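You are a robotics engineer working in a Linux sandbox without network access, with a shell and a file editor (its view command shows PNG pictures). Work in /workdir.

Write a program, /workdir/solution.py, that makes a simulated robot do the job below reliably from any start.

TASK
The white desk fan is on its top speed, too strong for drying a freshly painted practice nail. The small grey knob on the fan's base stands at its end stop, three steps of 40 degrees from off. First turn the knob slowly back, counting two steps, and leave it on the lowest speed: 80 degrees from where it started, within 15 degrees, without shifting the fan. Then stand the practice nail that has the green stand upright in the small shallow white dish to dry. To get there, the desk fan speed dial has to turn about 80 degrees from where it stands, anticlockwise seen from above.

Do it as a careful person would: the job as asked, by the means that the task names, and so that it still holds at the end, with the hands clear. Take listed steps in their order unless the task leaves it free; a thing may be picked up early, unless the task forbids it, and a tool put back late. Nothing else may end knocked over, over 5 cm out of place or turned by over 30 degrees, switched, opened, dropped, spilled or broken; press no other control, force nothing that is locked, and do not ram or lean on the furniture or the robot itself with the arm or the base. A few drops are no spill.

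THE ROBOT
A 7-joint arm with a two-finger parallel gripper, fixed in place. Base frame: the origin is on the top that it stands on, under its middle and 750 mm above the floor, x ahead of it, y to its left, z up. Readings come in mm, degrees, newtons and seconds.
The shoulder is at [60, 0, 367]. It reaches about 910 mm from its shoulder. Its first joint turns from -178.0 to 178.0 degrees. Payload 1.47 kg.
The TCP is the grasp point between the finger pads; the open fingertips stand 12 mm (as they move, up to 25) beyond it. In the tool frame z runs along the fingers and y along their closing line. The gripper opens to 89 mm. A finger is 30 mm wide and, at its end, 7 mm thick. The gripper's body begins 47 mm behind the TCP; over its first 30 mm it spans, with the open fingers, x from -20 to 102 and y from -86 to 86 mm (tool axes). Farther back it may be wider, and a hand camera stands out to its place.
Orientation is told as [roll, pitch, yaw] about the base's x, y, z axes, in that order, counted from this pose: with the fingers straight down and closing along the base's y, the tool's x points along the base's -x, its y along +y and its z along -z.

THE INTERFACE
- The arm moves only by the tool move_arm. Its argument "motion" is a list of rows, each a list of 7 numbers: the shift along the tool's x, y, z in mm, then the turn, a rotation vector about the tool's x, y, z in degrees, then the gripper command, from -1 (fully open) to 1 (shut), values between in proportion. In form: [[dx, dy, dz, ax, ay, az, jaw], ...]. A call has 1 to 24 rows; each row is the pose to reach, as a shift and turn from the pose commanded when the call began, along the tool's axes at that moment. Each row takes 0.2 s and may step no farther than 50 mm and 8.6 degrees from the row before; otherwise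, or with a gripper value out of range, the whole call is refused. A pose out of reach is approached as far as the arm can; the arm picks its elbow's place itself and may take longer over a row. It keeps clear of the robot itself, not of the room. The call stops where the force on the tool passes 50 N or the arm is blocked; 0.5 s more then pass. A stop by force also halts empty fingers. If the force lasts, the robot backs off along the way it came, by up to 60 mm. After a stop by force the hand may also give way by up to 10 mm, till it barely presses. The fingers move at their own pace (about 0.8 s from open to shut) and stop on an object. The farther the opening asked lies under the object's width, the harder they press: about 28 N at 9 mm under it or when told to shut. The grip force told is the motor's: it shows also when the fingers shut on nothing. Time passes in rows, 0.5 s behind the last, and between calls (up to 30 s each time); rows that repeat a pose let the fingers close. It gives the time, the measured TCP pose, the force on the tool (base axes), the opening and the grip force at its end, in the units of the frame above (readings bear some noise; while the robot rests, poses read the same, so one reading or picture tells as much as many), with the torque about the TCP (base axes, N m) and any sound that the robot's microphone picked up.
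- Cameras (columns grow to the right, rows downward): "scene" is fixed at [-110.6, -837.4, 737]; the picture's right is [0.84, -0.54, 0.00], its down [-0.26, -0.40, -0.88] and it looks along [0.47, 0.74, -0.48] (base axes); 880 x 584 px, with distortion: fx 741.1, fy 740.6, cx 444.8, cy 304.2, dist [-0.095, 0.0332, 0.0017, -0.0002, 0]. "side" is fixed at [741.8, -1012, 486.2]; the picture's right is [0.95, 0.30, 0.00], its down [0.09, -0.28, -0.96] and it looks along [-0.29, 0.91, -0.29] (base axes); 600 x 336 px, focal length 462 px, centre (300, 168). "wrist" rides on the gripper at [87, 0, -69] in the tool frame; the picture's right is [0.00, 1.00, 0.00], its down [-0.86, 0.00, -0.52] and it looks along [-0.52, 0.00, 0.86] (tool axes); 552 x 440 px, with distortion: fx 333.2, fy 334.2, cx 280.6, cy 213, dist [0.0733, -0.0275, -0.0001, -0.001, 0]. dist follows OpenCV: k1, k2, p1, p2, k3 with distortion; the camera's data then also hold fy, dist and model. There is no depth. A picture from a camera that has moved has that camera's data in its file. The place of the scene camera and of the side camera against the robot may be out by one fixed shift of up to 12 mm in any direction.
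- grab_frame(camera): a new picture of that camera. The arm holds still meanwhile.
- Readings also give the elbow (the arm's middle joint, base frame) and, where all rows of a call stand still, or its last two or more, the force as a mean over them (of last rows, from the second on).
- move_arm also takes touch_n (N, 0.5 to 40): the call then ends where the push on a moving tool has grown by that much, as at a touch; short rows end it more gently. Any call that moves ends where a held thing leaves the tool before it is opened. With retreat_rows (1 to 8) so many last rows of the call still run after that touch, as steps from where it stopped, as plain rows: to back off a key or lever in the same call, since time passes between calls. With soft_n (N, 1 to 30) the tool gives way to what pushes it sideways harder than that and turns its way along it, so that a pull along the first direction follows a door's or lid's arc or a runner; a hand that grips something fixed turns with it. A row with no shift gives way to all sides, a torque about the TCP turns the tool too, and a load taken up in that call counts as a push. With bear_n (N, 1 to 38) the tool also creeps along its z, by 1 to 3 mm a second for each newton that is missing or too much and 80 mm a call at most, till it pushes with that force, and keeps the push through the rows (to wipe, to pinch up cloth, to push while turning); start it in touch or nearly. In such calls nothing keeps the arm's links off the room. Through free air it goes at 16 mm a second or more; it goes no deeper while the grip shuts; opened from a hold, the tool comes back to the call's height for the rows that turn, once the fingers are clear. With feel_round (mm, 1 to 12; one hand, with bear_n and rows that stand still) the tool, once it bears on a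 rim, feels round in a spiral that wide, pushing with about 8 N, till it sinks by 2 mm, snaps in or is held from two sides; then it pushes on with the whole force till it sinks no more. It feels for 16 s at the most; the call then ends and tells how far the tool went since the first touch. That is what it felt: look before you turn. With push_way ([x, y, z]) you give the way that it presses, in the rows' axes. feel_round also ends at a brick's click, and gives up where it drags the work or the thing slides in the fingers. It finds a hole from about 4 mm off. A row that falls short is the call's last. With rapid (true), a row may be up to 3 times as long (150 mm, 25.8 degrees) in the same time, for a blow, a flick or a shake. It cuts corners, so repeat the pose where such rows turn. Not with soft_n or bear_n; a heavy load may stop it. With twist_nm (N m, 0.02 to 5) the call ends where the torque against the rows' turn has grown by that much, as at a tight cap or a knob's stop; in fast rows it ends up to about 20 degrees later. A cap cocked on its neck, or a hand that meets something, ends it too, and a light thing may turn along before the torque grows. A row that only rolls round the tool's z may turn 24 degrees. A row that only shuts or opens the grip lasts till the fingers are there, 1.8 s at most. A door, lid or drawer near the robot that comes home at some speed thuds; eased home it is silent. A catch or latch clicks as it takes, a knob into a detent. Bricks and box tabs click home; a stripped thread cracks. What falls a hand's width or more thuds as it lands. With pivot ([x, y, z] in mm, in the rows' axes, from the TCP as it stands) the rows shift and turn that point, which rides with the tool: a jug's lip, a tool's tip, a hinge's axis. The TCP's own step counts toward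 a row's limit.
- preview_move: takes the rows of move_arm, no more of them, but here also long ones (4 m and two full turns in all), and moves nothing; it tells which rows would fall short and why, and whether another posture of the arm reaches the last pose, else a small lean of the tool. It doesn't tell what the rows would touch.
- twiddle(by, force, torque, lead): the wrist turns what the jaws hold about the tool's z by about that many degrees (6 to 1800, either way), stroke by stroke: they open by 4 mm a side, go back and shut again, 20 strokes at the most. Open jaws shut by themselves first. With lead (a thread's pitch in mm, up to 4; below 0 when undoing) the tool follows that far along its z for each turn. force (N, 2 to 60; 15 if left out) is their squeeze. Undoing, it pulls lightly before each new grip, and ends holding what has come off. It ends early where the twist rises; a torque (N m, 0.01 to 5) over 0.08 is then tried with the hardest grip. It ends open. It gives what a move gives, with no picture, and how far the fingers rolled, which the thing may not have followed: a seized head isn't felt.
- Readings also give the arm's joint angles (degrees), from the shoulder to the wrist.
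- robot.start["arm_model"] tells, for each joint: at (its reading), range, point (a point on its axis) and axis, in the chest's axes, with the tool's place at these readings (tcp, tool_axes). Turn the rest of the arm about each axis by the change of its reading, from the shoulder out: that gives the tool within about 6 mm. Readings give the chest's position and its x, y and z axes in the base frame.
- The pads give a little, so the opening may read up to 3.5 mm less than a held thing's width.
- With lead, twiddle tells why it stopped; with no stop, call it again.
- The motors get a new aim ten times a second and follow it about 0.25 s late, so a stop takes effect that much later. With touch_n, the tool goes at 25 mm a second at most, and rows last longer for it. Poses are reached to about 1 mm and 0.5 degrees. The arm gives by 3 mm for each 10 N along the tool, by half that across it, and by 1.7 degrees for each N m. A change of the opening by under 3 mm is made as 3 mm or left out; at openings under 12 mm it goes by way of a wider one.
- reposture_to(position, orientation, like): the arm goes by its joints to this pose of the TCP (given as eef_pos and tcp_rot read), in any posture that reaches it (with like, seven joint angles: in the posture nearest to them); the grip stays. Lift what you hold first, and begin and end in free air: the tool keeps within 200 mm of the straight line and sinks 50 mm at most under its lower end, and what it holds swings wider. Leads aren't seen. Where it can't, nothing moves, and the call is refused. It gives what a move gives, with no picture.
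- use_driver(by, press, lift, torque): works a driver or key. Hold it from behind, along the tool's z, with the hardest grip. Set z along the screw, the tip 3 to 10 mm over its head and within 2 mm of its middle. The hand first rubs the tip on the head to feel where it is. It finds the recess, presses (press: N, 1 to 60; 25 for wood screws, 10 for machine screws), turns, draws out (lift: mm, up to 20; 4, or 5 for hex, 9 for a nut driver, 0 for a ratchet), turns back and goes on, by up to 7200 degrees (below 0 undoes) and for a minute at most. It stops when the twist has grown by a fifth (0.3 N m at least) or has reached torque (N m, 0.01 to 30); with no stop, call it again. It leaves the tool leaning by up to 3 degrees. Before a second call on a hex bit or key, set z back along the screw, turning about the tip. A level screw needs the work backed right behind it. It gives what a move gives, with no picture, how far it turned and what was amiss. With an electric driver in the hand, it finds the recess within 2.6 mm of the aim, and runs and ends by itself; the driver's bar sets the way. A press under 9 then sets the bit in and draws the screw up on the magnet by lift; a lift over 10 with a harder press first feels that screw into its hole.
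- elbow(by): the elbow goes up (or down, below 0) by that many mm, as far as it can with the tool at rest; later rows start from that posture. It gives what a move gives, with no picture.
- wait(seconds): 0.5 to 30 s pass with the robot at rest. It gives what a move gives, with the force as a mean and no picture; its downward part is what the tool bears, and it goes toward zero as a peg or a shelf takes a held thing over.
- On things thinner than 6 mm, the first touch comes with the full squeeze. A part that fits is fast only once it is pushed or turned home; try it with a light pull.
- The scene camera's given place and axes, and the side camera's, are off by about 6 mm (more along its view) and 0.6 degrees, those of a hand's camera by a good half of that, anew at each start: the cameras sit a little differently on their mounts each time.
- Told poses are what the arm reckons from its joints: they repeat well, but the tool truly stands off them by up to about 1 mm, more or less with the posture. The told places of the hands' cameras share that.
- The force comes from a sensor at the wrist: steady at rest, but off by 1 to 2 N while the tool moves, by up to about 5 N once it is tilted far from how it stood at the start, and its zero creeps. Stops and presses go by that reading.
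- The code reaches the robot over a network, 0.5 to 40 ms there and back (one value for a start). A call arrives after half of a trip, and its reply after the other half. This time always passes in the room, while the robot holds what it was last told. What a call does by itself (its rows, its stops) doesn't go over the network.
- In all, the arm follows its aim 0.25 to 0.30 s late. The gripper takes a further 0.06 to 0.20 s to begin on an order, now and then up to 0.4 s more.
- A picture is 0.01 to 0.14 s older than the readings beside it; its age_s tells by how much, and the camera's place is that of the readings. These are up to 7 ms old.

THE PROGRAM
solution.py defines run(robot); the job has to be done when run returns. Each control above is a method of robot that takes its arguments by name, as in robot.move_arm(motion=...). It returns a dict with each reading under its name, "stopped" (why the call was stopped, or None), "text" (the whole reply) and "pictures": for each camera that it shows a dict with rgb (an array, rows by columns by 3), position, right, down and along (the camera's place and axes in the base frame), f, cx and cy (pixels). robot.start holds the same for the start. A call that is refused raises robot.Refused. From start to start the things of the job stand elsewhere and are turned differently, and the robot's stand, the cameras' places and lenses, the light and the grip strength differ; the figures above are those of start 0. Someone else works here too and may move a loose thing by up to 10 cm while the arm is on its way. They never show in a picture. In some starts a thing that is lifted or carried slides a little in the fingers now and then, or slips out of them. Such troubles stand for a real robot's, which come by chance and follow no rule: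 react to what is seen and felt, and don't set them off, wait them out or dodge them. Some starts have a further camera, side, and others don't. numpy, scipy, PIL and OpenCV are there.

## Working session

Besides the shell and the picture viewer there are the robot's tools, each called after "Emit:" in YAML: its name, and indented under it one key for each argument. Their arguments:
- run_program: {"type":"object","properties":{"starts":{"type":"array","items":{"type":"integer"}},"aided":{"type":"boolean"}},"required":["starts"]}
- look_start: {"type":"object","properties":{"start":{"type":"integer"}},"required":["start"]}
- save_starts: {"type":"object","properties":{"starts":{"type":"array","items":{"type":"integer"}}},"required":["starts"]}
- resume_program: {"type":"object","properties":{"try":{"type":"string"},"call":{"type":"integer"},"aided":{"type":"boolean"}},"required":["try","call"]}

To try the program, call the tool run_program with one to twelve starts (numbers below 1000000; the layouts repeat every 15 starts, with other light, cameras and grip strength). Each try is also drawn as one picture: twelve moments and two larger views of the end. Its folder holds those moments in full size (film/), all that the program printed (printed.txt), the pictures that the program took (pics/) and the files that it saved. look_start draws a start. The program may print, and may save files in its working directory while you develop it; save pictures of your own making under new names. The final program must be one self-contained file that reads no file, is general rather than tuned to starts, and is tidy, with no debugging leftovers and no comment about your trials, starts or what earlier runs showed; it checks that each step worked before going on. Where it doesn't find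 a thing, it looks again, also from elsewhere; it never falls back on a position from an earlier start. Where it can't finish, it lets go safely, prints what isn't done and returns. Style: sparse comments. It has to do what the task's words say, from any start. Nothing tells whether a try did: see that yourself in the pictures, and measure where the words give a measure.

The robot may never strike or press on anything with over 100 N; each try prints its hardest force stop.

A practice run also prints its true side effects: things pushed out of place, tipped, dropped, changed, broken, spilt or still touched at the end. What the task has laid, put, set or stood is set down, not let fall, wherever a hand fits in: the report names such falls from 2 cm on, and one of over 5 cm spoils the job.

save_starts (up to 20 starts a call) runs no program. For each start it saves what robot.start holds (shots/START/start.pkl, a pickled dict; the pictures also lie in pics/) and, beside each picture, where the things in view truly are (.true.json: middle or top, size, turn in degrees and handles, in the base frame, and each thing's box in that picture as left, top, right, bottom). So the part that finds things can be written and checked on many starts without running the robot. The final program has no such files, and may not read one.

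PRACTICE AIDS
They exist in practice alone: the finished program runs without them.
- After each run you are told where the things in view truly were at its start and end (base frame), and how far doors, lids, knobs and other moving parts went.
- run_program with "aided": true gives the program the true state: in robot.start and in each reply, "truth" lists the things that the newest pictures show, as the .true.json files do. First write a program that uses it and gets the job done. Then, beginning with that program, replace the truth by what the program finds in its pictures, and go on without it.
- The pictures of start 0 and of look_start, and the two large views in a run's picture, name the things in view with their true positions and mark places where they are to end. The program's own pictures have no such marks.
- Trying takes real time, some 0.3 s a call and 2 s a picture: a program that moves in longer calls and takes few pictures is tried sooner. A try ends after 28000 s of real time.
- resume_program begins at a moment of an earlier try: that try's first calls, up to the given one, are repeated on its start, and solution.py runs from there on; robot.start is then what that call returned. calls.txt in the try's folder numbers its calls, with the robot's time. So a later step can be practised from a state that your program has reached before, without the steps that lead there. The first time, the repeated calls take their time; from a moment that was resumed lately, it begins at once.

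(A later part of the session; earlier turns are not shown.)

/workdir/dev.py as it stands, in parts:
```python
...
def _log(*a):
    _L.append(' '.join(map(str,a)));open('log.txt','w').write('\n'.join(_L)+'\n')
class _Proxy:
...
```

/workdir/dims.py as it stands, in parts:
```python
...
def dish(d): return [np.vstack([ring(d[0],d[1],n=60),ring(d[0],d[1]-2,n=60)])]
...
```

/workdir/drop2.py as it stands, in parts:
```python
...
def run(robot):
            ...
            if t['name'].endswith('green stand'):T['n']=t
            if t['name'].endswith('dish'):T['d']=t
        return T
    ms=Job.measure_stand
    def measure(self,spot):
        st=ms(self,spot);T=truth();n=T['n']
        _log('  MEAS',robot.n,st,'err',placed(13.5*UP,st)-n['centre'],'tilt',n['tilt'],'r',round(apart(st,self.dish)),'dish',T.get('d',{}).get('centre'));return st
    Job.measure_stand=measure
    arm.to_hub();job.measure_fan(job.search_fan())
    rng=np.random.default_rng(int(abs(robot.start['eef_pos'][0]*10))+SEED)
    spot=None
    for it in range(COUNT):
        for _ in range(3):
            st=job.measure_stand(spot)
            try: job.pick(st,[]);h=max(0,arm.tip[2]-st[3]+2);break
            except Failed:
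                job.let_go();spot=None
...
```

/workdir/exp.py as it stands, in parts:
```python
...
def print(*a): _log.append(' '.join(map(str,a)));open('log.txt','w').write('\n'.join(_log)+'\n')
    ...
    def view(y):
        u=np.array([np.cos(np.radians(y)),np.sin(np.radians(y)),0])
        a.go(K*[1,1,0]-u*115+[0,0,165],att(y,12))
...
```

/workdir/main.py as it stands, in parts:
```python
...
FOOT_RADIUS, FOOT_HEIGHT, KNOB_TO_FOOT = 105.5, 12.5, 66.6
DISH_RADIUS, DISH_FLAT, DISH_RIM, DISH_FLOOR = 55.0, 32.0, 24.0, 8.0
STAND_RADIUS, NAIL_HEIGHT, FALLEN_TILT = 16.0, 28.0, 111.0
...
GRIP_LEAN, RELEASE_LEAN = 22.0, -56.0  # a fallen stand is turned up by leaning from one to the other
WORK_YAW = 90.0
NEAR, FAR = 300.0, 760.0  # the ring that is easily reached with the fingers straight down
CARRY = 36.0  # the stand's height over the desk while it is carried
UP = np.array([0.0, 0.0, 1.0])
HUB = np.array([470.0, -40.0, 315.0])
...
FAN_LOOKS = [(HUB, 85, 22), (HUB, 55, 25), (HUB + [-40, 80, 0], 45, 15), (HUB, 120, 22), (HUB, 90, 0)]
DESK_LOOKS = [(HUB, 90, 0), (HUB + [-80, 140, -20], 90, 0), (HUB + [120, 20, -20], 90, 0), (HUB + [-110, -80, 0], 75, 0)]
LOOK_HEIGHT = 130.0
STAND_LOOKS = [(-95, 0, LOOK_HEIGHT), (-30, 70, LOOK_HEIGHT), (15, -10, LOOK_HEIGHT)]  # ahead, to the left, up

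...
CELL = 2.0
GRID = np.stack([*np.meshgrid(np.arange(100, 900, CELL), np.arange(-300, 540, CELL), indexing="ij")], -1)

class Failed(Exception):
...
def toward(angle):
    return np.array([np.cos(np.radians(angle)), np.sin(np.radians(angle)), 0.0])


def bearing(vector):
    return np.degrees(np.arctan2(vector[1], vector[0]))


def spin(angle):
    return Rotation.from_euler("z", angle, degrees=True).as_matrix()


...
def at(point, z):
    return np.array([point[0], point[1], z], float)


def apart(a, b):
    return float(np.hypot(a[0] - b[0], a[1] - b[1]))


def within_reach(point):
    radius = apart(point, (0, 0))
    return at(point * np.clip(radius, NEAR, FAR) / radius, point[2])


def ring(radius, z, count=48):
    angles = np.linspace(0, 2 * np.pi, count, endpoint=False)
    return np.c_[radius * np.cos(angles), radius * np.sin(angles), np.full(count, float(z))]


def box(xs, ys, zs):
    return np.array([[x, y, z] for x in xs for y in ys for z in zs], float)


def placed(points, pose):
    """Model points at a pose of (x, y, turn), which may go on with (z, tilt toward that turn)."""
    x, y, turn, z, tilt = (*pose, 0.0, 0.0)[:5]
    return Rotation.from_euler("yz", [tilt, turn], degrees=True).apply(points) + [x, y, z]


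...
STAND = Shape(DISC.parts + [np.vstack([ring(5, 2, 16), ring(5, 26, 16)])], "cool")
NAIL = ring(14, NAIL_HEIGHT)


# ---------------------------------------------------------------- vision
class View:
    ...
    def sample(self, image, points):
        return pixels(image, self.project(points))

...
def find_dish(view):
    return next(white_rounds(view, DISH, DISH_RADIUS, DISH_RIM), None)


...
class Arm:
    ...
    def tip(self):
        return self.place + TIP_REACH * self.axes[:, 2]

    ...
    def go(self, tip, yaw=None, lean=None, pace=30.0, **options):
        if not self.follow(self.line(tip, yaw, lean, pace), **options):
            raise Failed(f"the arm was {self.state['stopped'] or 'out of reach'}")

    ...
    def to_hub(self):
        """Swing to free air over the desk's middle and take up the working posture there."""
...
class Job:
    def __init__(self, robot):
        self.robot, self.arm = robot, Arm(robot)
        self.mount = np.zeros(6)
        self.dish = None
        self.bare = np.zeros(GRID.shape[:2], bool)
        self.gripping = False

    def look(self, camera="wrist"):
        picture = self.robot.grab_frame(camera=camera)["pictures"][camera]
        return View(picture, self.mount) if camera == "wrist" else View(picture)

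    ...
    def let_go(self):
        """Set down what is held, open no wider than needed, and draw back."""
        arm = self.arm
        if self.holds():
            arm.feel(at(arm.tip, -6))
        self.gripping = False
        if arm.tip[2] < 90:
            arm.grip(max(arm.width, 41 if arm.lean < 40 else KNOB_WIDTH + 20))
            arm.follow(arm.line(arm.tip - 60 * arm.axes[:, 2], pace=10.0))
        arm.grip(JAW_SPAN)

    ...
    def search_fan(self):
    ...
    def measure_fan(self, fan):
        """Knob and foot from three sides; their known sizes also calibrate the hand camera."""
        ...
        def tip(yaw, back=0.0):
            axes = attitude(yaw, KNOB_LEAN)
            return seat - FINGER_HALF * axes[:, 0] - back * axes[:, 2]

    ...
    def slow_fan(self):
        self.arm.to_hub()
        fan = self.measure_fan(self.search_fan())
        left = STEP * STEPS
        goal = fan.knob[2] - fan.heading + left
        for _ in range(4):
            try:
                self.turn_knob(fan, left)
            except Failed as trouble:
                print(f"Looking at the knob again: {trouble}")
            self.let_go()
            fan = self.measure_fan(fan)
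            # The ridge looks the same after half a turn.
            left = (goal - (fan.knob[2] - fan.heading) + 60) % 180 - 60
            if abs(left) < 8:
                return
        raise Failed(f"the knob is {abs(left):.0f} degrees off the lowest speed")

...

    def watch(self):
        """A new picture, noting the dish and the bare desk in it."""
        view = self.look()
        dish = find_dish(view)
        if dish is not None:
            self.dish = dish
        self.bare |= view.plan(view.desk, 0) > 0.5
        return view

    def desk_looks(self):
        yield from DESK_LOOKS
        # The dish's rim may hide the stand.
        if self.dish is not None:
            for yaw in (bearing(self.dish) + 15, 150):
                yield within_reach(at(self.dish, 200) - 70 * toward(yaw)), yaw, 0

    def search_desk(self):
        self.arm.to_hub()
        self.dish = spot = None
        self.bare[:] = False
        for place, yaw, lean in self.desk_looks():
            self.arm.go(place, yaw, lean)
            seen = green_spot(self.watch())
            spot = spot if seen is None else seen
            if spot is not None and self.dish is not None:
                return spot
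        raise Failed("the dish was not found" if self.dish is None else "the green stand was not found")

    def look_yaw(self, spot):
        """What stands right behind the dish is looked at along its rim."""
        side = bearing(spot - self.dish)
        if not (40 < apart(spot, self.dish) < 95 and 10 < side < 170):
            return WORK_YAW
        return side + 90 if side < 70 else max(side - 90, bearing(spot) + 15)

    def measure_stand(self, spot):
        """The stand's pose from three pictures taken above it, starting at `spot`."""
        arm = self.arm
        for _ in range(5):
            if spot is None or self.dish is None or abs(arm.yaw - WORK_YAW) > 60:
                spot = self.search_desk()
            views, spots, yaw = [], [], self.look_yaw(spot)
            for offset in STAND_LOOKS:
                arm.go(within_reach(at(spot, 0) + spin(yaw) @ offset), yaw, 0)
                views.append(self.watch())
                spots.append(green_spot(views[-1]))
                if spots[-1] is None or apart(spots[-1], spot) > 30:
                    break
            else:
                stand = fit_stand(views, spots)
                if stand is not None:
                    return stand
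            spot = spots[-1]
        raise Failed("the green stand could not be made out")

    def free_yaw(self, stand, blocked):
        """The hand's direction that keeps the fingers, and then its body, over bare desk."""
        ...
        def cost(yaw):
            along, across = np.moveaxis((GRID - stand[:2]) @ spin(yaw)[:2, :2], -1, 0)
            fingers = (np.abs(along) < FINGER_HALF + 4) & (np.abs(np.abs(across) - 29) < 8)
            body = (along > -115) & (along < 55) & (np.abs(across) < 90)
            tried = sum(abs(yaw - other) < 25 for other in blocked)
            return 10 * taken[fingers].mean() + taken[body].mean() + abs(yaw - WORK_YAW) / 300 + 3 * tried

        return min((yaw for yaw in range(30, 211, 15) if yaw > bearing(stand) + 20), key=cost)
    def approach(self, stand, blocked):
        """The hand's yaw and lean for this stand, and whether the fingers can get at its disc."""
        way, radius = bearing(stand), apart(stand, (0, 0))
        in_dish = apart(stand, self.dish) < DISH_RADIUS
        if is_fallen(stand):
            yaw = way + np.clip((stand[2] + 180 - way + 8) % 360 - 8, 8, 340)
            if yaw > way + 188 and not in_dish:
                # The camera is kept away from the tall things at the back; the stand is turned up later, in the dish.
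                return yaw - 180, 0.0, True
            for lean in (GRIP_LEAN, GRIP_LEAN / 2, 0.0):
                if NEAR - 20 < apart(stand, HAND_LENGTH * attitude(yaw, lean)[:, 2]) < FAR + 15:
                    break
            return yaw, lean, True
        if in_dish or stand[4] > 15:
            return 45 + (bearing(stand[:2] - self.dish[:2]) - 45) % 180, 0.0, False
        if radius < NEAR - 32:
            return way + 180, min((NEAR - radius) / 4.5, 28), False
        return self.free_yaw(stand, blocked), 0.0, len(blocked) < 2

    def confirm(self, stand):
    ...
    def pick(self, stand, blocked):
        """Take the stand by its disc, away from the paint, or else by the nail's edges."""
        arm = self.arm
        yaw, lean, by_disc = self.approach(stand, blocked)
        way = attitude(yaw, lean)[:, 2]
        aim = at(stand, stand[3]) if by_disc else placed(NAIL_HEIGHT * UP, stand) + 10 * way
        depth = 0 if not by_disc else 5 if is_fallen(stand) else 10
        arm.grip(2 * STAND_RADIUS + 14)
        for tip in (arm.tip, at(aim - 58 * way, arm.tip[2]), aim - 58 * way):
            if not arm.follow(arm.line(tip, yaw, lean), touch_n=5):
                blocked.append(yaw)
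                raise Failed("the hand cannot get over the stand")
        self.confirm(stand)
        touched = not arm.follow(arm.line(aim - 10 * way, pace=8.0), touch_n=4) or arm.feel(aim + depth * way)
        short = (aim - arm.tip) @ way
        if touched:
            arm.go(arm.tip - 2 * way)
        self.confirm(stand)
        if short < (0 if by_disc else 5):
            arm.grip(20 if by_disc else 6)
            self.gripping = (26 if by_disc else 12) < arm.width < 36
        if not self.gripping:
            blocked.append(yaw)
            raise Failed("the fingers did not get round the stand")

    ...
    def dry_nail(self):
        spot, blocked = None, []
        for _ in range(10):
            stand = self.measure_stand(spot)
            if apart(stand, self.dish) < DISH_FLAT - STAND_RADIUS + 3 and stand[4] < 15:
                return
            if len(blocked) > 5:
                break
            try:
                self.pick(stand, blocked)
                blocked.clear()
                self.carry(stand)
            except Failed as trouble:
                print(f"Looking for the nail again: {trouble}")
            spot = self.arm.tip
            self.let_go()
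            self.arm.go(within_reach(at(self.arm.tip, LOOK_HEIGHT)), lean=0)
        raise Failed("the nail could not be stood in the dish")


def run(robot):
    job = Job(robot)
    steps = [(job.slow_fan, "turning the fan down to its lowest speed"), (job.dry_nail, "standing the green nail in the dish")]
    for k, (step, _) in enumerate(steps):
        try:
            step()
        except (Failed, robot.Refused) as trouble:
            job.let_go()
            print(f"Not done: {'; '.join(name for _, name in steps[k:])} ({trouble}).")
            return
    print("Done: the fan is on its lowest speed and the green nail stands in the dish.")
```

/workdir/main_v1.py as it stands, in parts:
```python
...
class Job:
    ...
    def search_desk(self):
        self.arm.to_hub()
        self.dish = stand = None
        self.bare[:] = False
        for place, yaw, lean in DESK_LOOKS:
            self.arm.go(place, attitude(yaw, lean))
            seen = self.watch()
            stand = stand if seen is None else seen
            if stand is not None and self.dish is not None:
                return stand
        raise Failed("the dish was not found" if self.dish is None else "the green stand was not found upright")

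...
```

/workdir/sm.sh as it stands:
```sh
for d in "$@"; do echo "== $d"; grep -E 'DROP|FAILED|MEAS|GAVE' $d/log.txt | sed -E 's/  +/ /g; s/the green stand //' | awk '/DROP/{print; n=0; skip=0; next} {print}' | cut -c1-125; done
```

View /workdir/runs/013_start8/film.png

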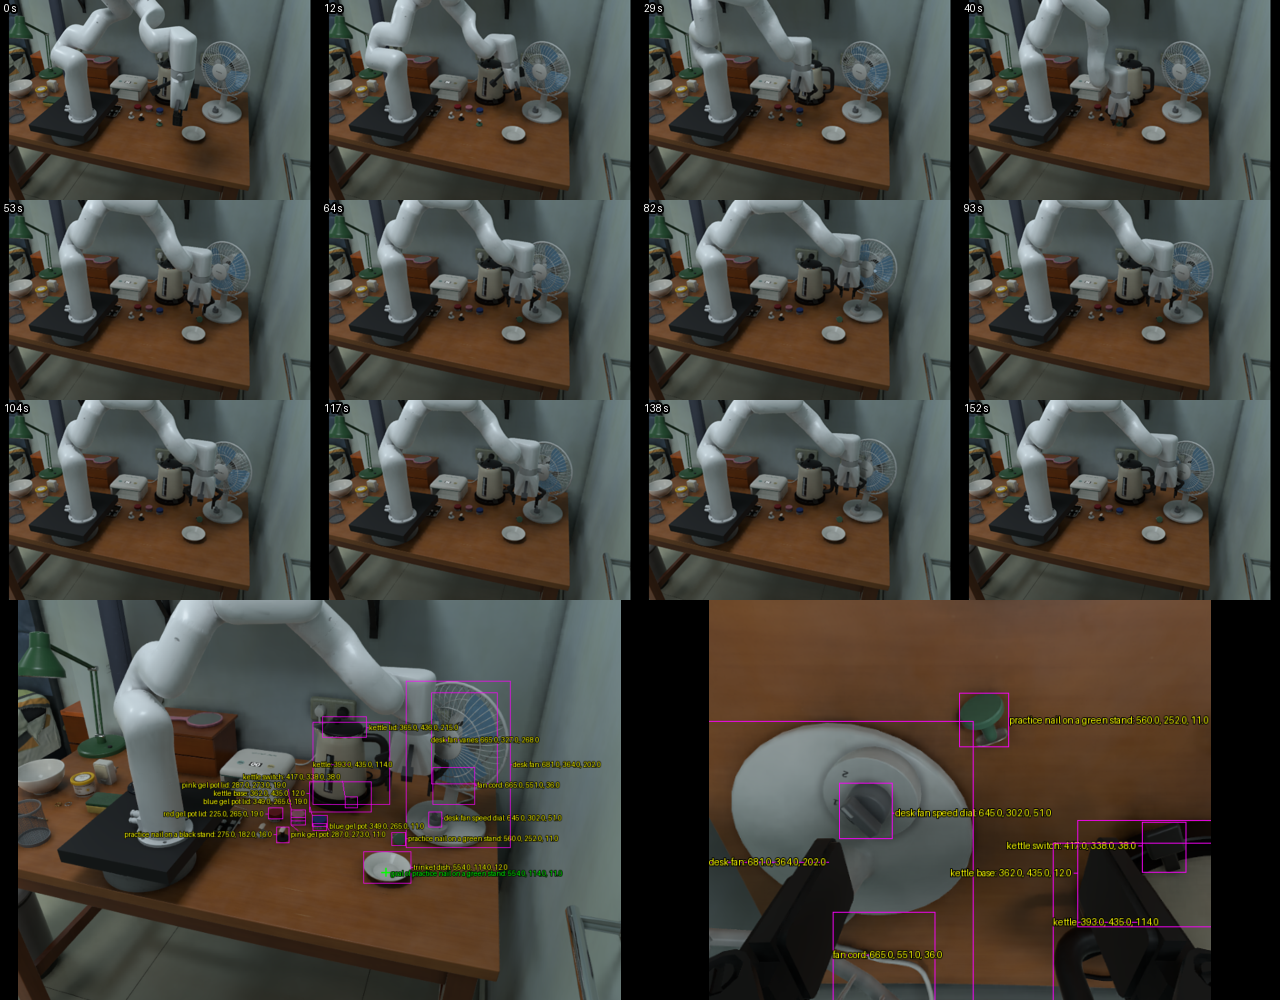

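```bash
cd /workdir && python3 - <<'E'
s=open('main.py').read()
def rep(a,b):
    global s
    assert s.count(a)==1,(s.count(a),a)
    s=s.replace(a,b)
rep("[(-95, 0, LOOK_HEIGHT), (-30, 70, LOOK_HEIGHT), (15, -10, LOOK_HEIGHT)]","[(-105, 0, LOOK_HEIGHT), (-35, 75, LOOK_HEIGHT), (-10, -15, LOOK_HEIGHT)]")
rep("WORK_YAW = 90.0\n","SLANT = 25.0  # for a stand that the upright hand cannot get at\nWORK_YAW = 90.0\n")
rep("NAIL = ring(14, NAIL_HEIGHT)\n","NAIL = ring(14, NAIL_HEIGHT)\nHAND = box((-102, 40), (-86, 86), (0,))\n")
rep("self.dish = None\n        self.bare = np","self.fan = self.dish = None\n        self.bare = np")
rep('''            if abs(left) < 8:
                return''','''            if abs(left) < 8:
                self.fan = fan
                return''')
rep('''    def watch(self):''','''    def crowding(self, tip, yaw):
        """How far the upright hand would reach into the space that is kept free before the fan's cage."""
        corners = placed(HAND, at(tip, yaw)) - at(self.fan.knob, 0)
        return max(0.0, (corners @ toward(self.fan.heading)).max() + 25)

    def hover(self, tip, yaw):
        self.arm.go(within_reach(tip - self.crowding(tip, yaw) * toward(self.fan.heading)), yaw, 0)

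    def watch(self):''')
rep('''        yield from DESK_LOOKS
        # The dish's rim may hide the stand.
        if self.dish is not None:
            for yaw in (bearing(self.dish) + 15, 150):
                yield within_reach(at(self.dish, 200) - 70 * toward(yaw)), yaw, 0
''','''        yield from DESK_LOOKS
        # The dish's rim may hide the stand.
        if self.dish is not None:
            for yaw in (bearing(self.dish) + 15, 150):
                yield at(self.dish, 200) - 70 * toward(yaw), yaw
''')
rep('''        for place, yaw, lean in self.desk_looks():
            self.arm.go(place, yaw, lean)
''','''        for tip, yaw in self.desk_looks():
            self.hover(tip, yaw)
''')
rep("DESK_LOOKS = [(HUB, 90, 0), (HUB + [-80, 140, -20], 90, 0), (HUB + [120, 20, -20], 90, 0), (HUB + [-110, -80, 0], 75, 0)]",
    "DESK_LOOKS = [(HUB, 90), (HUB + [-80, 140, -20], 90), (HUB + [120, 20, -20], 90), (HUB + [-110, -80, 0], 75)]")
rep("arm.go(within_reach(at(spot, 0) + spin(yaw) @ offset), yaw, 0)","self.hover(at(spot, 0) + spin(yaw) @ offset, yaw)")
rep('''        arm = self.arm
        for _ in range(5):
            if spot is None or self.dish is None or abs(arm.yaw - WORK_YAW) > 60:''','''        for _ in range(5):
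            if spot is None or abs(self.arm.yaw - WORK_YAW) > 60:''')
rep('''            return 10 * taken[fingers].mean() + taken[body].mean() + abs(yaw - WORK_YAW) / 300 + 3 * tried
''','''            awkward = abs(yaw - WORK_YAW) / 300 + self.crowding(stand, yaw) / 30
            return 10 * taken[fingers].mean() + taken[body].mean() + awkward + 3 * tried
''')
rep('''                return yaw - 180, 0.0, True
''','''                yaw -= 180
''')
rep('''        if in_dish or stand[4] > 15:
            return 45 + (bearing(stand[:2] - self.dish[:2]) - 45) % 180, 0.0, False
        if radius < NEAR - 32:
            return way + 180, min((NEAR - radius) / 4.5, 28), False
        return self.free_yaw(stand, blocked), 0.0, len(blocked) < 2
''','''        if in_dish or (stand[4] > 15 and apart(stand, self.dish) < DISH_RADIUS + 25):
            return 45 + (bearing(stand[:2] - self.dish[:2]) - 45) % 180, 0.0, False
        if radius < NEAR - 32:
            return way + 180, min((NEAR - radius) / 4.5, SLANT), False
        yaw = self.free_yaw(stand, blocked)
        if self.crowding(stand, yaw) > 0 or len(blocked) > 2:
            return yaw, SLANT, False
        return yaw, 0.0, len(blocked) < 2 and stand[4] < 15
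''')
rep("for tip in (arm.tip, at(aim - 58 * way, arm.tip[2]), aim - 58 * way):","for tip in (arm.tip, aim - 120 * way, aim - 58 * way):")
rep("self.arm.go(within_reach(at(self.arm.tip, LOOK_HEIGHT)), lean=0)","self.hover(at(self.arm.tip, LOOK_HEIGHT), self.arm.yaw)")
open('main.py','w').write(s)
d=open('drop2.py').read()
d=d.replace("arm.to_hub();job.measure_fan(","arm.to_hub();job.fan=job.measure_fan(")
open('drop2.py','w').write(d)
E
cat > near.py <<'E'

_drop=run
def run(robot):
    T={t['name']:t for t in robot.start['truth']}
    if [t for n,t in T.items() if n.endswith('dish')][0]['centre'][1]>100: return _drop(robot)
    robot=_Proxy(robot);job=Job(robot);arm=job.arm
    arm.to_hub();job.fan=job.measure_fan(job.search_fan())
    spot=None
    for goal,yaw in (((560,280),60),((545,325),60),((600,250),60),((405,322),90),((505,300),75),((200,60),200)):
        for _ in range(3):
            st=job.measure_stand(spot)
            job.approach=lambda s,b:(90.,25.,False)
            try: job.pick(st,[]);break
            except Failed: job.let_go();spot=None
            finally: del job.approach
        try:
            arm.go(at(arm.tip,60),pace=8.);arm.go(at(at(goal,0)-60*toward(yaw),60),yaw,pace=15.);arm.go(at(goal,60),touch_n=4)
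        except Failed: pass
        job.let_go();_log('DROP',goal)
        job.hover(at(arm.tip,130),arm.yaw)
        try: job.dry_nail()
        except Failed as e:
            job.let_go();_log('GAVE UP',e);return
        spot=job.dish
E
cat main.py dev.py drop2.py near.py > solution.py; python3 -c "import solution"
```

```text
(no output)
```

Emit:
run_program:
  starts: [14,8]
  aided: true

```text
start 14: the program ran to its end; ended at 716 s after 465 calls; force stops 0; side effects: none; picture: runs/014_start14/film.png
truly, at the start (base frame, mm): desk fan speed dial middle [685.0, 303.0, 48.0], turned to 120.0 degrees (shut 0.0, open 120.0); practice nail on a green stand middle [461.0, 286.0, 16.0], turned 178.0 degrees; trinket dish middle [410.0, -2.0, 12.0], turned 22.0 degrees; practice nail on a black stand middle [325.0, 182.0, 16.0], turned 90.0 degrees; practice nail on a white stand middle [270.0, 182.0, 16.0], turned 90.0 degrees; blue gel pot lid middle [399.0, 265.0, 19.0], turned 14.0 degrees; blue gel pot middle [399.0, 265.0, 11.0], turned 14.0 degrees
truly, at the end (base frame, mm): desk fan speed dial middle [685.0, 303.0, 48.0], turned to 120.0 degrees (shut 0.0, open 120.0); practice nail on a green stand middle [411.0, -5.0, 24.0], turned 1.0 degrees; trinket dish middle [410.0, -2.0, 12.0], turned 22.0 degrees; practice nail on a black stand middle [325.0, 182.0, 16.0], turned 90.0 degrees; practice nail on a white stand middle [270.0, 182.0, 16.0], turned 90.0 degrees; blue gel pot lid middle [399.0, 265.0, 19.0], turned 14.0 degrees; blue gel pot middle [399.0, 265.0, 11.0], turned 14.0 degrees; pink gel pot lid middle [337.0, 273.0, 19.0], turned 2.0 degrees; pink gel pot middle [337.0, 273.0, 11.0], turned 2.0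 degrees; red gel pot lid middle [275.0, 265.0, 19.0], turned -10.0 degrees; red gel pot middle [275.0, 265.0, 11.0], turned -10.0 degrees; blue set large clipper elastic middle [176.0, 192.0, 6.0], slid to 2.4 (shut 0.0, open 6.0); large nail clipper middle [176.0, 190.0, 4.0], turned 93.0 degrees; blue set large nail clipper jaw middle [176.0, 196.0, 6.0], turned to -0.0 degrees (shut 0.0, open 2.0); blue set large nail clipper lever middle [176.0, 197.0, 7.0], turned to -0.0 degrees (shut 0.0, open 174.0); blue set spare elastic middle [162.0, 192.0, 3.0], slid to -0.0 (shut 0.0, open 6.0)
truly, parts that move: desk fan speed dial turns from 0 (shut) to 120 (open) degrees: 120 at the start, 120 to 120 on the way, 120 at the end; desk fan vanes turns from 0 (shut) to 180 (open) degrees: 33379.7 at the start, 33379.7 to 2.84528e+06 on the way, 2.84528e+06 at the end; kettle switch turns from 0 (shut) to 14 (open) degrees: 0 at the start, 0 to 0 on the way, 0 at the end; kettle lid turns from 0 (shut) to 82 (open) degrees: -0 at the start, -0 to -0 on the way, -0 at the end; blue set large nail clipper lever turns from 0 (shut) to 174 (open) degrees: -0 at the start, -0 to -0 on the way, -0 at the end; blue set large clipper elastic slides from 0 (shut) to 6 (open) mm: 2.4 at the start, 2.4 to 2.4 on the way, 2.4 at the end; blue set large nail clipper jaw turns from 0 (shut) to 2 (open) degrees: -0 at the start, -0 to -0 on the way, -0 at the end; blue set small clipper elastic slides from 0 (shut) to 6 (open) mm: 2.4 at the start, 2.4 to 2.4 on the way, 2.4 at the end
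Looking for the nail again: the fingers did not get round the stand
Looking for the nail again: the fingers did not get round the stand
Looking for the nail again: the fingers did not get round the stand
Looking for the nail again: the arm was stopped in row 11: the held thing left the tool; the commanded pose is now the measured one

start 8: the program ran to its end; ended at 480 s after 346 calls; force stops 0; side effects: none; picture: runs/014_start8/film.png
truly, at the start (base frame, mm): desk fan speed dial middle [635.0, 303.0, 48.0], turned to 120.0 degrees (shut 0.0, open 120.0); practice nail on a green stand middle [376.0, 162.0, 16.0], turned -35.0 degrees; trinket dish middle [554.0, 114.0, 12.0], turned 76.0 degrees; desk fan vanes middle [651.0, 324.0, 266.0], turned to 26548.6 degrees (shut 0.0, open 180.0); practice nail on a black stand middle [275.0, 182.0, 16.0], turned 90.0 degrees
truly, at the end (base frame, mm): desk fan speed dial middle [635.0, 303.0, 48.0], turned to 120.0 degrees (shut 0.0, open 120.0); practice nail on a green stand middle [553.0, 115.0, 24.0], turned -124.0 degrees; trinket dish middle [554.0, 114.0, 12.0], turned 76.0 degrees; desk fan vanes middle [651.0, 324.0, 266.0], turned to 2042409.4 degrees (shut 0.0, open 180.0); desk fan middle [671.0, 361.0, 201.0], turned -30.0 degrees; kettle switch middle [417.0, 338.0, 38.0], turned to 0.0 degrees (shut 0.0, open 14.0); blue gel pot lid middle [349.0, 265.0, 19.0], turned 14.0 degrees; blue gel pot middle [349.0, 265.0, 11.0], turned 14.0 degrees; practice nail on a black stand middle [275.0, 182.0, 16.0], turned 90.0 degrees; pink gel pot lid middle [287.0, 273.0, 19.0], turned 2.0 degrees; pink gel pot middle [287.0, 273.0, 11.0], turned 2.0 degrees; kettle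 middle [393.0, 435.0, 114.0], turned 0.0 degrees; practice nail on a white stand middle [220.0, 182.0, 16.0], turned 90.0 degrees; kettle lid middle [365.0, 436.0, 215.0], turned to -0.0 degrees (shut 0.0, open 82.0); red gel pot lid middle [225.0, 265.0, 19.0], turned -10.0 degrees; red gel pot middle [225.0, 265.0, 11.0], turned -10.0 degrees
truly, parts that move: desk fan speed dial turns from 0 (shut) to 120 (open) degrees: 120 at the start, 120 to 120 on the way, 120 at the end; desk fan vanes turns from 0 (shut) to 180 (open) degrees: 26548.6 at the start, 26548.6 to 2.04241e+06 on the way, 2.04241e+06 at the end; kettle switch turns from 0 (shut) to 14 (open) degrees: 0 at the start, 0 to 0 on the way, 0 at the end; kettle lid turns from 0 (shut) to 82 (open) degrees: -0 at the start, -0 to -0 on the way, -0 at the end; blue case clasp button slides from 0 (shut) to 2 (open) mm: -0 at the start, -0 to -0 on the way, -0 at the end; blue set large clipper elastic slides from 0 (shut) to 6 (open) mm: 2.4 at the start, 2.4 to 2.4 on the way, 2.4 at the end; blue set large nail clipper lever turns from 0 (shut) to 174 (open) degrees: -0 at the start, -0 to -0 on the way, -0 at the end; blue set large nail clipper jaw turns from 0 (shut) to 2 (open) degrees: -0 at the start, -0 to -0 on the way, -0 at the end
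```

```bash
cd /workdir && grep -E 'DROP|approach|FAILED|measure_stand' runs/014_start14/log.txt | sed -E 's/np.float64//; s/([0-9]\.[0-9])[0-9]+/\1/g; s/  +/ /g' | cut -c1-90; bash sm.sh runs/014_start8 | cut -c1-90 | head -14; grep -B7 -m3 'did not get round' runs/014_start14/log.txt | grep -v ' pic '| cut -c1-125; grep -B6 -A4 'left the tool' runs/014_start14/log.txt | cut -c1-125 | head -12
```

```text
measure_stand -> [459.8 283.6 98.4 3.6 2.8] dish [409.6 -4.4 0. ]
pick FAILED the green stand is no longer where it was
measure_stand -> [527.4 312.3 177.9 4.8 1.7] dish [409.6 -4.4 0. ]
DROP (560, 280)
measure_stand -> [557.8 277.3 108.9 3.2 2.6] dish [409.7 -4.6 0. ]
approach -> (60, 0.0, np.True_)
measure_stand -> [408.4 -3.4 94.9 11.5 4.1] dish [407.9 -3.7 0. ]
measure_stand -> [408.4 -3.9 116.7 12.2 5.5] dish [408. -3.7 0. ]
DROP (545, 325)
measure_stand -> [541.4 318.7 85.5 2.8 2. ] dish [409.8 -4.2 0. ]
approach -> (60, 25.0, False)
measure_stand -> [407.7 -4.6 67.7 13.1 5.1] dish [407.5 -4. 0. ]
measure_stand -> [407.8 -4.6 86.7 12.8 4.5] dish [407.8 -3.9 0. ]
DROP (600, 250)
measure_stand -> [595.7 244.3 100.7 3.6 2.4] dish [409.5 -4.4 0. ]
approach -> (75, 0.0, np.True_)
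measure_stand -> [406.9 -4.4 56.7 13.2 4.9] dish [407.9 -4.1 0. ]
measure_stand -> [406.9 -3.4 85.7 11.4 5.7] dish [408.2 -3.7 0. ]
DROP (405, 322)
measure_stand -> [404.4 314.7 42.5 3.5 2.5] dish [409.5 -4.4 0. ]
approach -> (90, 0.0, np.True_)
pick FAILED the fingers did not get round the stand
measure_stand -> [404. 314.6 83.6 3.7 6.3] dish [409.5 -4.4 0. ]
approach -> (60, 0.0, np.True_)
pick FAILED the fingers did not get round the stand
measure_stand -> [403.8 314.5 91. 3.6 6.6] dish [409.5 -4.4 0. ]
approach -> (120, 0.0, False)
pick FAILED the fingers did not get round the stand
measure_stand -> [404.1 314.8 84.9 3.1 5.6] dish [409.5 -4.4 0. ]
approach -> (150, 25.0, False)
carry FAILED the arm was stopped in row 11: the held thing left the tool; the commanded po
measure_stand -> [410.1 96. 85.7 3.8 0.5] dish [406.9 -2.6 0. ]
approach -> (90, 0.0, np.True_)
measure_stand -> [405.5 -3.9 70.4 12.4 5.5] dish [408.1 -3.9 0. ]
measure_stand -> [405.4 -3.7 59.4 12.5 4.5] dish [407.7 -4.1 0. ]
DROP (505, 300)
measure_stand -> [504.1 293.6 114.2 3.1 1.9] dish [409.6 -4.4 0. ]
approach -> (75, 0.0, np.True_)
measure_stand -> [406.5 -4.9 66.9 13.4 3.4] dish [407.1 -4.1 0. ]
measure_stand -> [407.1 -4.6 111.5 12.7 5.1] dish [407.9 -3.9 0. ]
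DROP (200, 60)
measure_stand -> [202.7 60.2 140.2 2.8 3. ] dish [408.6 -3.6 0. ]
approach -> ((196.5), 19.6, False)
measure_stand -> [408.7 -7. 67. 12.9 5. ] dish [407.4 -4. 0. ]
== runs/014_start8
 MEAS 21 [376. 160.6 79.5 2.4 4.6] err [ 0.2 -0.3 -0.2] tilt 0 r 185 dish [554.0, 114.0, 1
DROP 59 87
 MEAS 50 [572.3 243.6 74.7 15.7 111.1] err [-0.4 -0.3 -0.2] tilt 111 r 133 dish [554.0, 11
 MEAS 75 [554.3 113. 100.4 22.9 109.1] err [ 0.1 -0.5 -1.5] tilt 109 r 1 dish [554.0, 114.
 MEAS 105 [553.3 108.2 93.1 12.2 5.9] err [ 0.2 -0.4 1.6] tilt 0 r 4 dish [554.0, 114.0, 1
 MEAS 112 [553.2 107.8 83.2 12.7 6.6] err [ 0.4 -0.6 2.1] tilt 0 r 4 dish [554.0, 114.0, 1
DROP 54 138
 MEAS 140 [511.4 143.9 42. 27.6 2.1] err [-1.2 -0.8 1.1] tilt 0 r 52 dish [554.0, 114.0, 1
 MEAS 165 [554.1 111.4 68.1 11.8 10.3] err [ 1. -0.4 1.1] tilt 0 r 1 dish [554.0, 114.0, 1
 MEAS 172 [554. 111.7 61.9 11.5 8.9] err [ 0.9 -0.4 0.8] tilt 0 r 0 dish [554.0, 114.0, 12
DROP 52 121
 MEAS 200 [525.5 155.9 115.3 28.3 0.9] err [-1.6 -1. 1.8] tilt 0 r 51 dish [554.0, 114.0, 
 MEAS 225 [553.3 111.9 83.7 11.8 8.4] err [ 0.5 -0.2 1.1] tilt 0 r 1 dish [554.0, 114.0, 1
  #248 move 2 390.9 [422.7, 299.2, 154.5] [ 0  0 90] F [0.03, -0.39, -0.26] w 45.9 [ 59  17 -20 128  10  36 122]  
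  #249 move 2 392.6 [404.4, 314.5, 148.5] [ 0  0 90] F [0.3, -0.4, 0.0] w 45.9 [ 61  17 -19 129  10  35 125]  
  #250 move 4 395.8 [404.2, 314.8, 86.6] [ 0  0 90] F [0.1, -0.4, -0.1] w 45.9 [ 58  26 -15 129  15  26 121]  
  #252 move 8 398.1 [404.1, 314.6, 54.0] [ 0  0 90] F [0.3, -0.5, -0.2] w 45.9 [ 57  32 -12 128  18  22 119]  stopped in row 
  #253 move 2 399.1 [404.2, 314.5, 56.3] [ 0  0 90] F [0.1, -0.5, 0.0] w 45.9 [ 57  31 -13 128  18  22 120]  
pick FAILED the fingers did not get round the stand
--
  #266 move 6 413.8 [419.4, 304.7, 154.7] [ 0  0 60] F [0.4, -0.4, -0.1] w 45.5 [ 62  18 -22 128  11  37 153]  
  #267 move 2 415.2 [404.3, 315.1, 148.8] [ 0  0 60] F [0.5, -0.3, -0.2] w 45.5 [ 66  18 -23 129  12  36 154]  
  #268 move 4 418.5 [404.5, 314.8, 86.9] [ 0  0 60] F [0.2, -0.1, 0.2] w 45.5 [ 62  27 -19 128  19  28 149]  
  #270 move 8 420.7 [404.7, 314.1, 55.8] [ 0  0 60] F [-0.3, -1.0, 0.2] w 45.5 [ 60  32 -16 127  22  24 147]  stopped in row 
  #271 move 2 421.6 [404.0, 314.6, 57.8] [ 0  0 60] F [-0.5, -2.3, -1.1] w 45.5 [ 61  32 -16 128  21  23 147]  
pick FAILED the fingers did not get round the stand
--
  #285 move 2 438.6 [402.8, 318.5, 166.1] [  0   0 120] F [0.1, -0.6, -0.2] w 45.9 [ 56  14 -13 129   5  37 100]  
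  #286 move 4 441.8 [403.4, 318.0, 104.0] [  0   0 120] F [0.0, -0.3, 0.1] w 45.9 [ 56  24 -13 129  10  28  96]  
  #288 move 8 444.5 [403.1, 318.4, 56.1] [  0   0 120] F [0.1, -0.3, 0.3] w 45.9 [ 54  31 -10 128  13  22  94]  
  #289 move 6 445.7 [403.0, 318.2, 53.7] [  0   0 120] F [-0.4, -0.3, 0.1] w 45.9 [ 54  31 -10 128  13  21  94]  stopped in r
  #290 move 2 446.6 [403.2, 318.2, 55.4] [  0   0 120] F [-0.2, -1.1, -0.3] w 45.9 [ 54  31 -10 128  13  22  94]  
pick FAILED the fingers did not get round the stand
  #307 move 8 470.6 [414.0, 312.3, 53.5] [  0 -25 150] F [-0.6, -0.7, 1.0] w 46.5 [ 33  37   0 114  32  45  37]  
  #308 move 6 472.3 [410.4, 314.3, 44.5] [  0 -25 150] F [-0.3, -0.6, 1.3] w 46.5 [ 33  39   1 114  33  44  37]  
  #309 pic wrist
  #310 move 1 474.2 [410.5, 314.3, 44.4] [  0 -25 150] F [-0.28, -0.67, 1.22] w 13.5 [ 33  39   1 114  33  44  37]  
pick -> None
  #311 move 6 476.1 [410.1, 314.4, 81.3] [  0 -25 150] F [-0.6, -0.4, 1.0] w 13.5 [ 34  33   0 116  31  48  39]  
  #312 move 23 478.7 [412.2, 159.9, 81.2] [  0 -25 122] F [-0.3, 0.0, 1.0] w 5.6 [ 21  21  -5 137  45  38  34]  stopped in ro
carry FAILED the arm was stopped in row 11: the held thing left the tool; the commanded pose is now the measured one
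  #313 move 1 479.8 [412.1, 159.9, 81.1] [  0 -25 122] F [-0.21, 0.12, 1.08] w 41.6 [ 21  21  -5 137  45  38  34]  
  #314 move 7 481.8 [425.4, 138.4, 135.6] [  0 -25 122] F [-0.7, 0.1, 0.9] w 41.6 [ 20  13  -9 137  37  46  40]  
  #315 move 1 483.1 [425.4, 138.4, 135.5] [  0 -25 122] F [-0.57, 0.1, 0.86] w 88.8 [ 20  13  -9 137  37  46  40]  
  #316 move 5 484.6 [419.7, 147.3, 154.9] [  0   0 122] F [0.1, -0.4, -0.2] w 88.8 [ 33   4 -11 146   1  31  80]  
```

```bash
cd /workdir && python3 - <<'E'
s=open('main.py').read()
def rep(a,b):
    global s
    assert s.count(a)==1,(s.count(a),a)
    s=s.replace(a,b)
rep("DISH_FLAT - STAND_RADIUS + 3 and stand[4] < 15","DISH_FLAT - STAND_RADIUS + 3 and stand[4] < 22")
rep("DISH_RADIUS, DISH_FLAT, DISH_RIM, DISH_FLOOR = 55.0, 32.0, 24.0, 8.0","DISH_RADIUS, DISH_FLAT, DISH_RIM = 55.0, 32.0, 24.0")
rep("GRID = np.stack([*np.meshgrid(np.arange(100, 900, CELL), np.arange(-300, 540, CELL), indexing=\"ij\")], -1)",
    "GRID = np.stack(np.meshgrid(np.arange(100, 900, CELL), np.arange(-300, 540, CELL), indexing=\"ij\"), -1)")
rep('''        except (Failed, robot.Refused) as trouble:
            job.let_go()
''','''        except (Failed, robot.Refused) as trouble:
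            job.let_go()
''')
open('main.py','w').write(s)
import re
for n in sorted(set(re.findall(r'\b[A-Z][A-Z_]+\b',s))|set(re.findall(r'def (\w+)',s))):
    if len(re.findall(r'\b'+n+r'\b',s))<2: print('unused',n)
print(max(map(len,s.splitlines())),len(s.splitlines()))
E
sed -n '/^class Job/,/# ---- the fan/p;/def slow_fan/,/def free_yaw/p' main.py
```

```text
unused CC_STAT_AREA
unused MORPH_CLOSE
unused TCP
unused run
127 696
class Job:
    def __init__(self, robot):
        self.robot, self.arm = robot, Arm(robot)
        self.mount = np.zeros(6)
        self.fan = self.dish = None
        self.bare = np.zeros(GRID.shape[:2], bool)
        self.gripping = False

    def look(self, camera="wrist"):
        picture = self.robot.grab_frame(camera=camera)["pictures"][camera]
        return View(picture, self.mount) if camera == "wrist" else View(picture)

    def holds(self):
        return self.gripping and self.arm.width > (1 - self.arm.jaw) * JAW_SPAN / 2 + 2

    def let_go(self):
        """Set down what is held, open no wider than needed, and draw back."""
        arm = self.arm
        if self.holds():
            arm.feel(at(arm.tip, -6))
        self.gripping = False
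        if arm.tip[2] < 90:
            arm.grip(max(arm.width, 41 if arm.lean < 40 else KNOB_WIDTH + 20))
            arm.follow(arm.line(arm.tip - 60 * arm.axes[:, 2], pace=10.0))
        arm.grip(JAW_SPAN)

    # ---- the fan
    def slow_fan(self):
        self.arm.to_hub()
        fan = self.measure_fan(self.search_fan())
        left = STEP * STEPS
        goal = fan.knob[2] - fan.heading + left
        for _ in range(4):
            try:
                self.turn_knob(fan, left)
            except Failed as trouble:
                print(f"Looking at the knob again: {trouble}")
            self.let_go()
            fan = self.measure_fan(fan)
            # The ridge looks the same after half a turn.
            left = (goal - (fan.knob[2] - fan.heading) + 60) % 180 - 60
            if abs(left) < 8:
                self.fan = fan
                return
        raise Failed(f"the knob is {abs(left):.0f} degrees off the lowest speed")

    # ---- the nail

    def crowding(self, tip, yaw):
        """How far the upright hand would reach into the space that is kept free before the fan's cage."""
        corners = placed(HAND, at(tip, yaw)) - at(self.fan.knob, 0)
        return max(0.0, (corners @ toward(self.fan.heading)).max() + 25)

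    def hover(self, tip, yaw):
        self.arm.go(within_reach(tip - self.crowding(tip, yaw) * toward(self.fan.heading)), yaw, 0)

    def watch(self):
        """A new picture, noting the dish and the bare desk in it."""
        view = self.look()
        dish = find_dish(view)
        if dish is not None:
            self.dish = dish
        self.bare |= view.plan(view.desk, 0) > 0.5
        return view

    def desk_looks(self):
        yield from DESK_LOOKS
        # The dish's rim may hide the stand.
        if self.dish is not None:
            for yaw in (bearing(self.dish) + 15, 150):
                yield at(self.dish, 200) - 70 * toward(yaw), yaw

    def search_desk(self):
        self.arm.to_hub()
        self.dish = spot = None
        self.bare[:] = False
        for tip, yaw in self.desk_looks():
            self.hover(tip, yaw)
            seen = green_spot(self.watch())
            spot = spot if seen is None else seen
            if spot is not None and self.dish is not None:
                return spot
        raise Failed("the dish was not found" if self.dish is None else "the green stand was not found")

    def look_yaw(self, spot):
        """What stands right behind the dish is looked at along its rim."""
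        side = bearing(spot - self.dish)
        if not (40 < apart(spot, self.dish) < 95 and 10 < side < 170):
            return WORK_YAW
        return side + 90 if side < 70 else max(side - 90, bearing(spot) + 15)

    def measure_stand(self, spot):
        """The stand's pose from three pictures taken above it, starting at `spot`."""
        for _ in range(5):
            if spot is None or abs(self.arm.yaw - WORK_YAW) > 60:
                spot = self.search_desk()
            views, spots, yaw = [], [], self.look_yaw(spot)
            for offset in STAND_LOOKS:
                self.hover(at(spot, 0) + spin(yaw) @ offset, yaw)
                views.append(self.watch())
                spots.append(green_spot(views[-1]))
                if spots[-1] is None or apart(spots[-1], spot) > 30:
                    break
            else:
                stand = fit_stand(views, spots)
                if stand is not None:
                    return stand
            spot = spots[-1]
        raise Failed("the green stand could not be made out")

    def free_yaw(self, stand, blocked):
```

```bash
cd /workdir && python3 - <<'E'
s=open('main.py').read()
def rep(a,b):
    global s
    assert s.count(a)==1,(s.count(a),a)
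    s=s.replace(a,b)
rep('''        if dish is not None:
            self.dish = dish
        self.bare |=''','''        gone = self.dish is None or view.sample(view.desk, self.dish + ring(DISH_RADIUS - 8, DISH_RIM)).mean() > 0.1
        if dish is not None or gone:
            self.dish = dish
        self.bare |=''')
rep("return side + 90 if side < 70 else max(side - 90, bearing(spot) + 15)","return side + 90 if side < 70 else side - 90")
rep('''        for _ in range(5):
            if spot is None or abs(self.arm.yaw - WORK_YAW) > 60:
                spot = self.search_desk()
            views, spots, yaw = [], [], self.look_yaw(spot)
''','''        for turn in (0, 0, -35, 35, 0, -35, 35):
            if spot is None or self.dish is None or abs(self.arm.yaw - WORK_YAW) > 60:
                spot = self.search_desk()
            views, spots = [], []
            yaw = np.clip(self.look_yaw(spot) + turn, bearing(spot) + 15, 160)
''')
rep('''                if stand is not None:
                    return stand''','''                if stand is not None and self.dish is not None:
                    return stand''')
rep('''            view = self.look()
            dish = find_dish(view)
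            if dish is None and view.sample(view.desk, goal + ring(DISH_RADIUS - 7, DISH_RIM)).mean() > 0.05:
                break
            self.dish = goal if dish is None else dish
''','''            self.watch()
            if self.dish is None:
                break
''')
rep("except (Failed, robot.Refused) as trouble:","except (Failed, robot.Refused, ValueError) as trouble:")
rep('''            raise Failed(f"the arm was {self.state['stopped'] or 'out of reach'}")''','''            raise Failed(self.state["stopped"] or "the place is out of the arm's reach")''')
open('main.py','w').write(s)
E
cp main.py solution.py; cp main.py main_v4.py; python3 -c "import solution"
```

```text
(no output)
```

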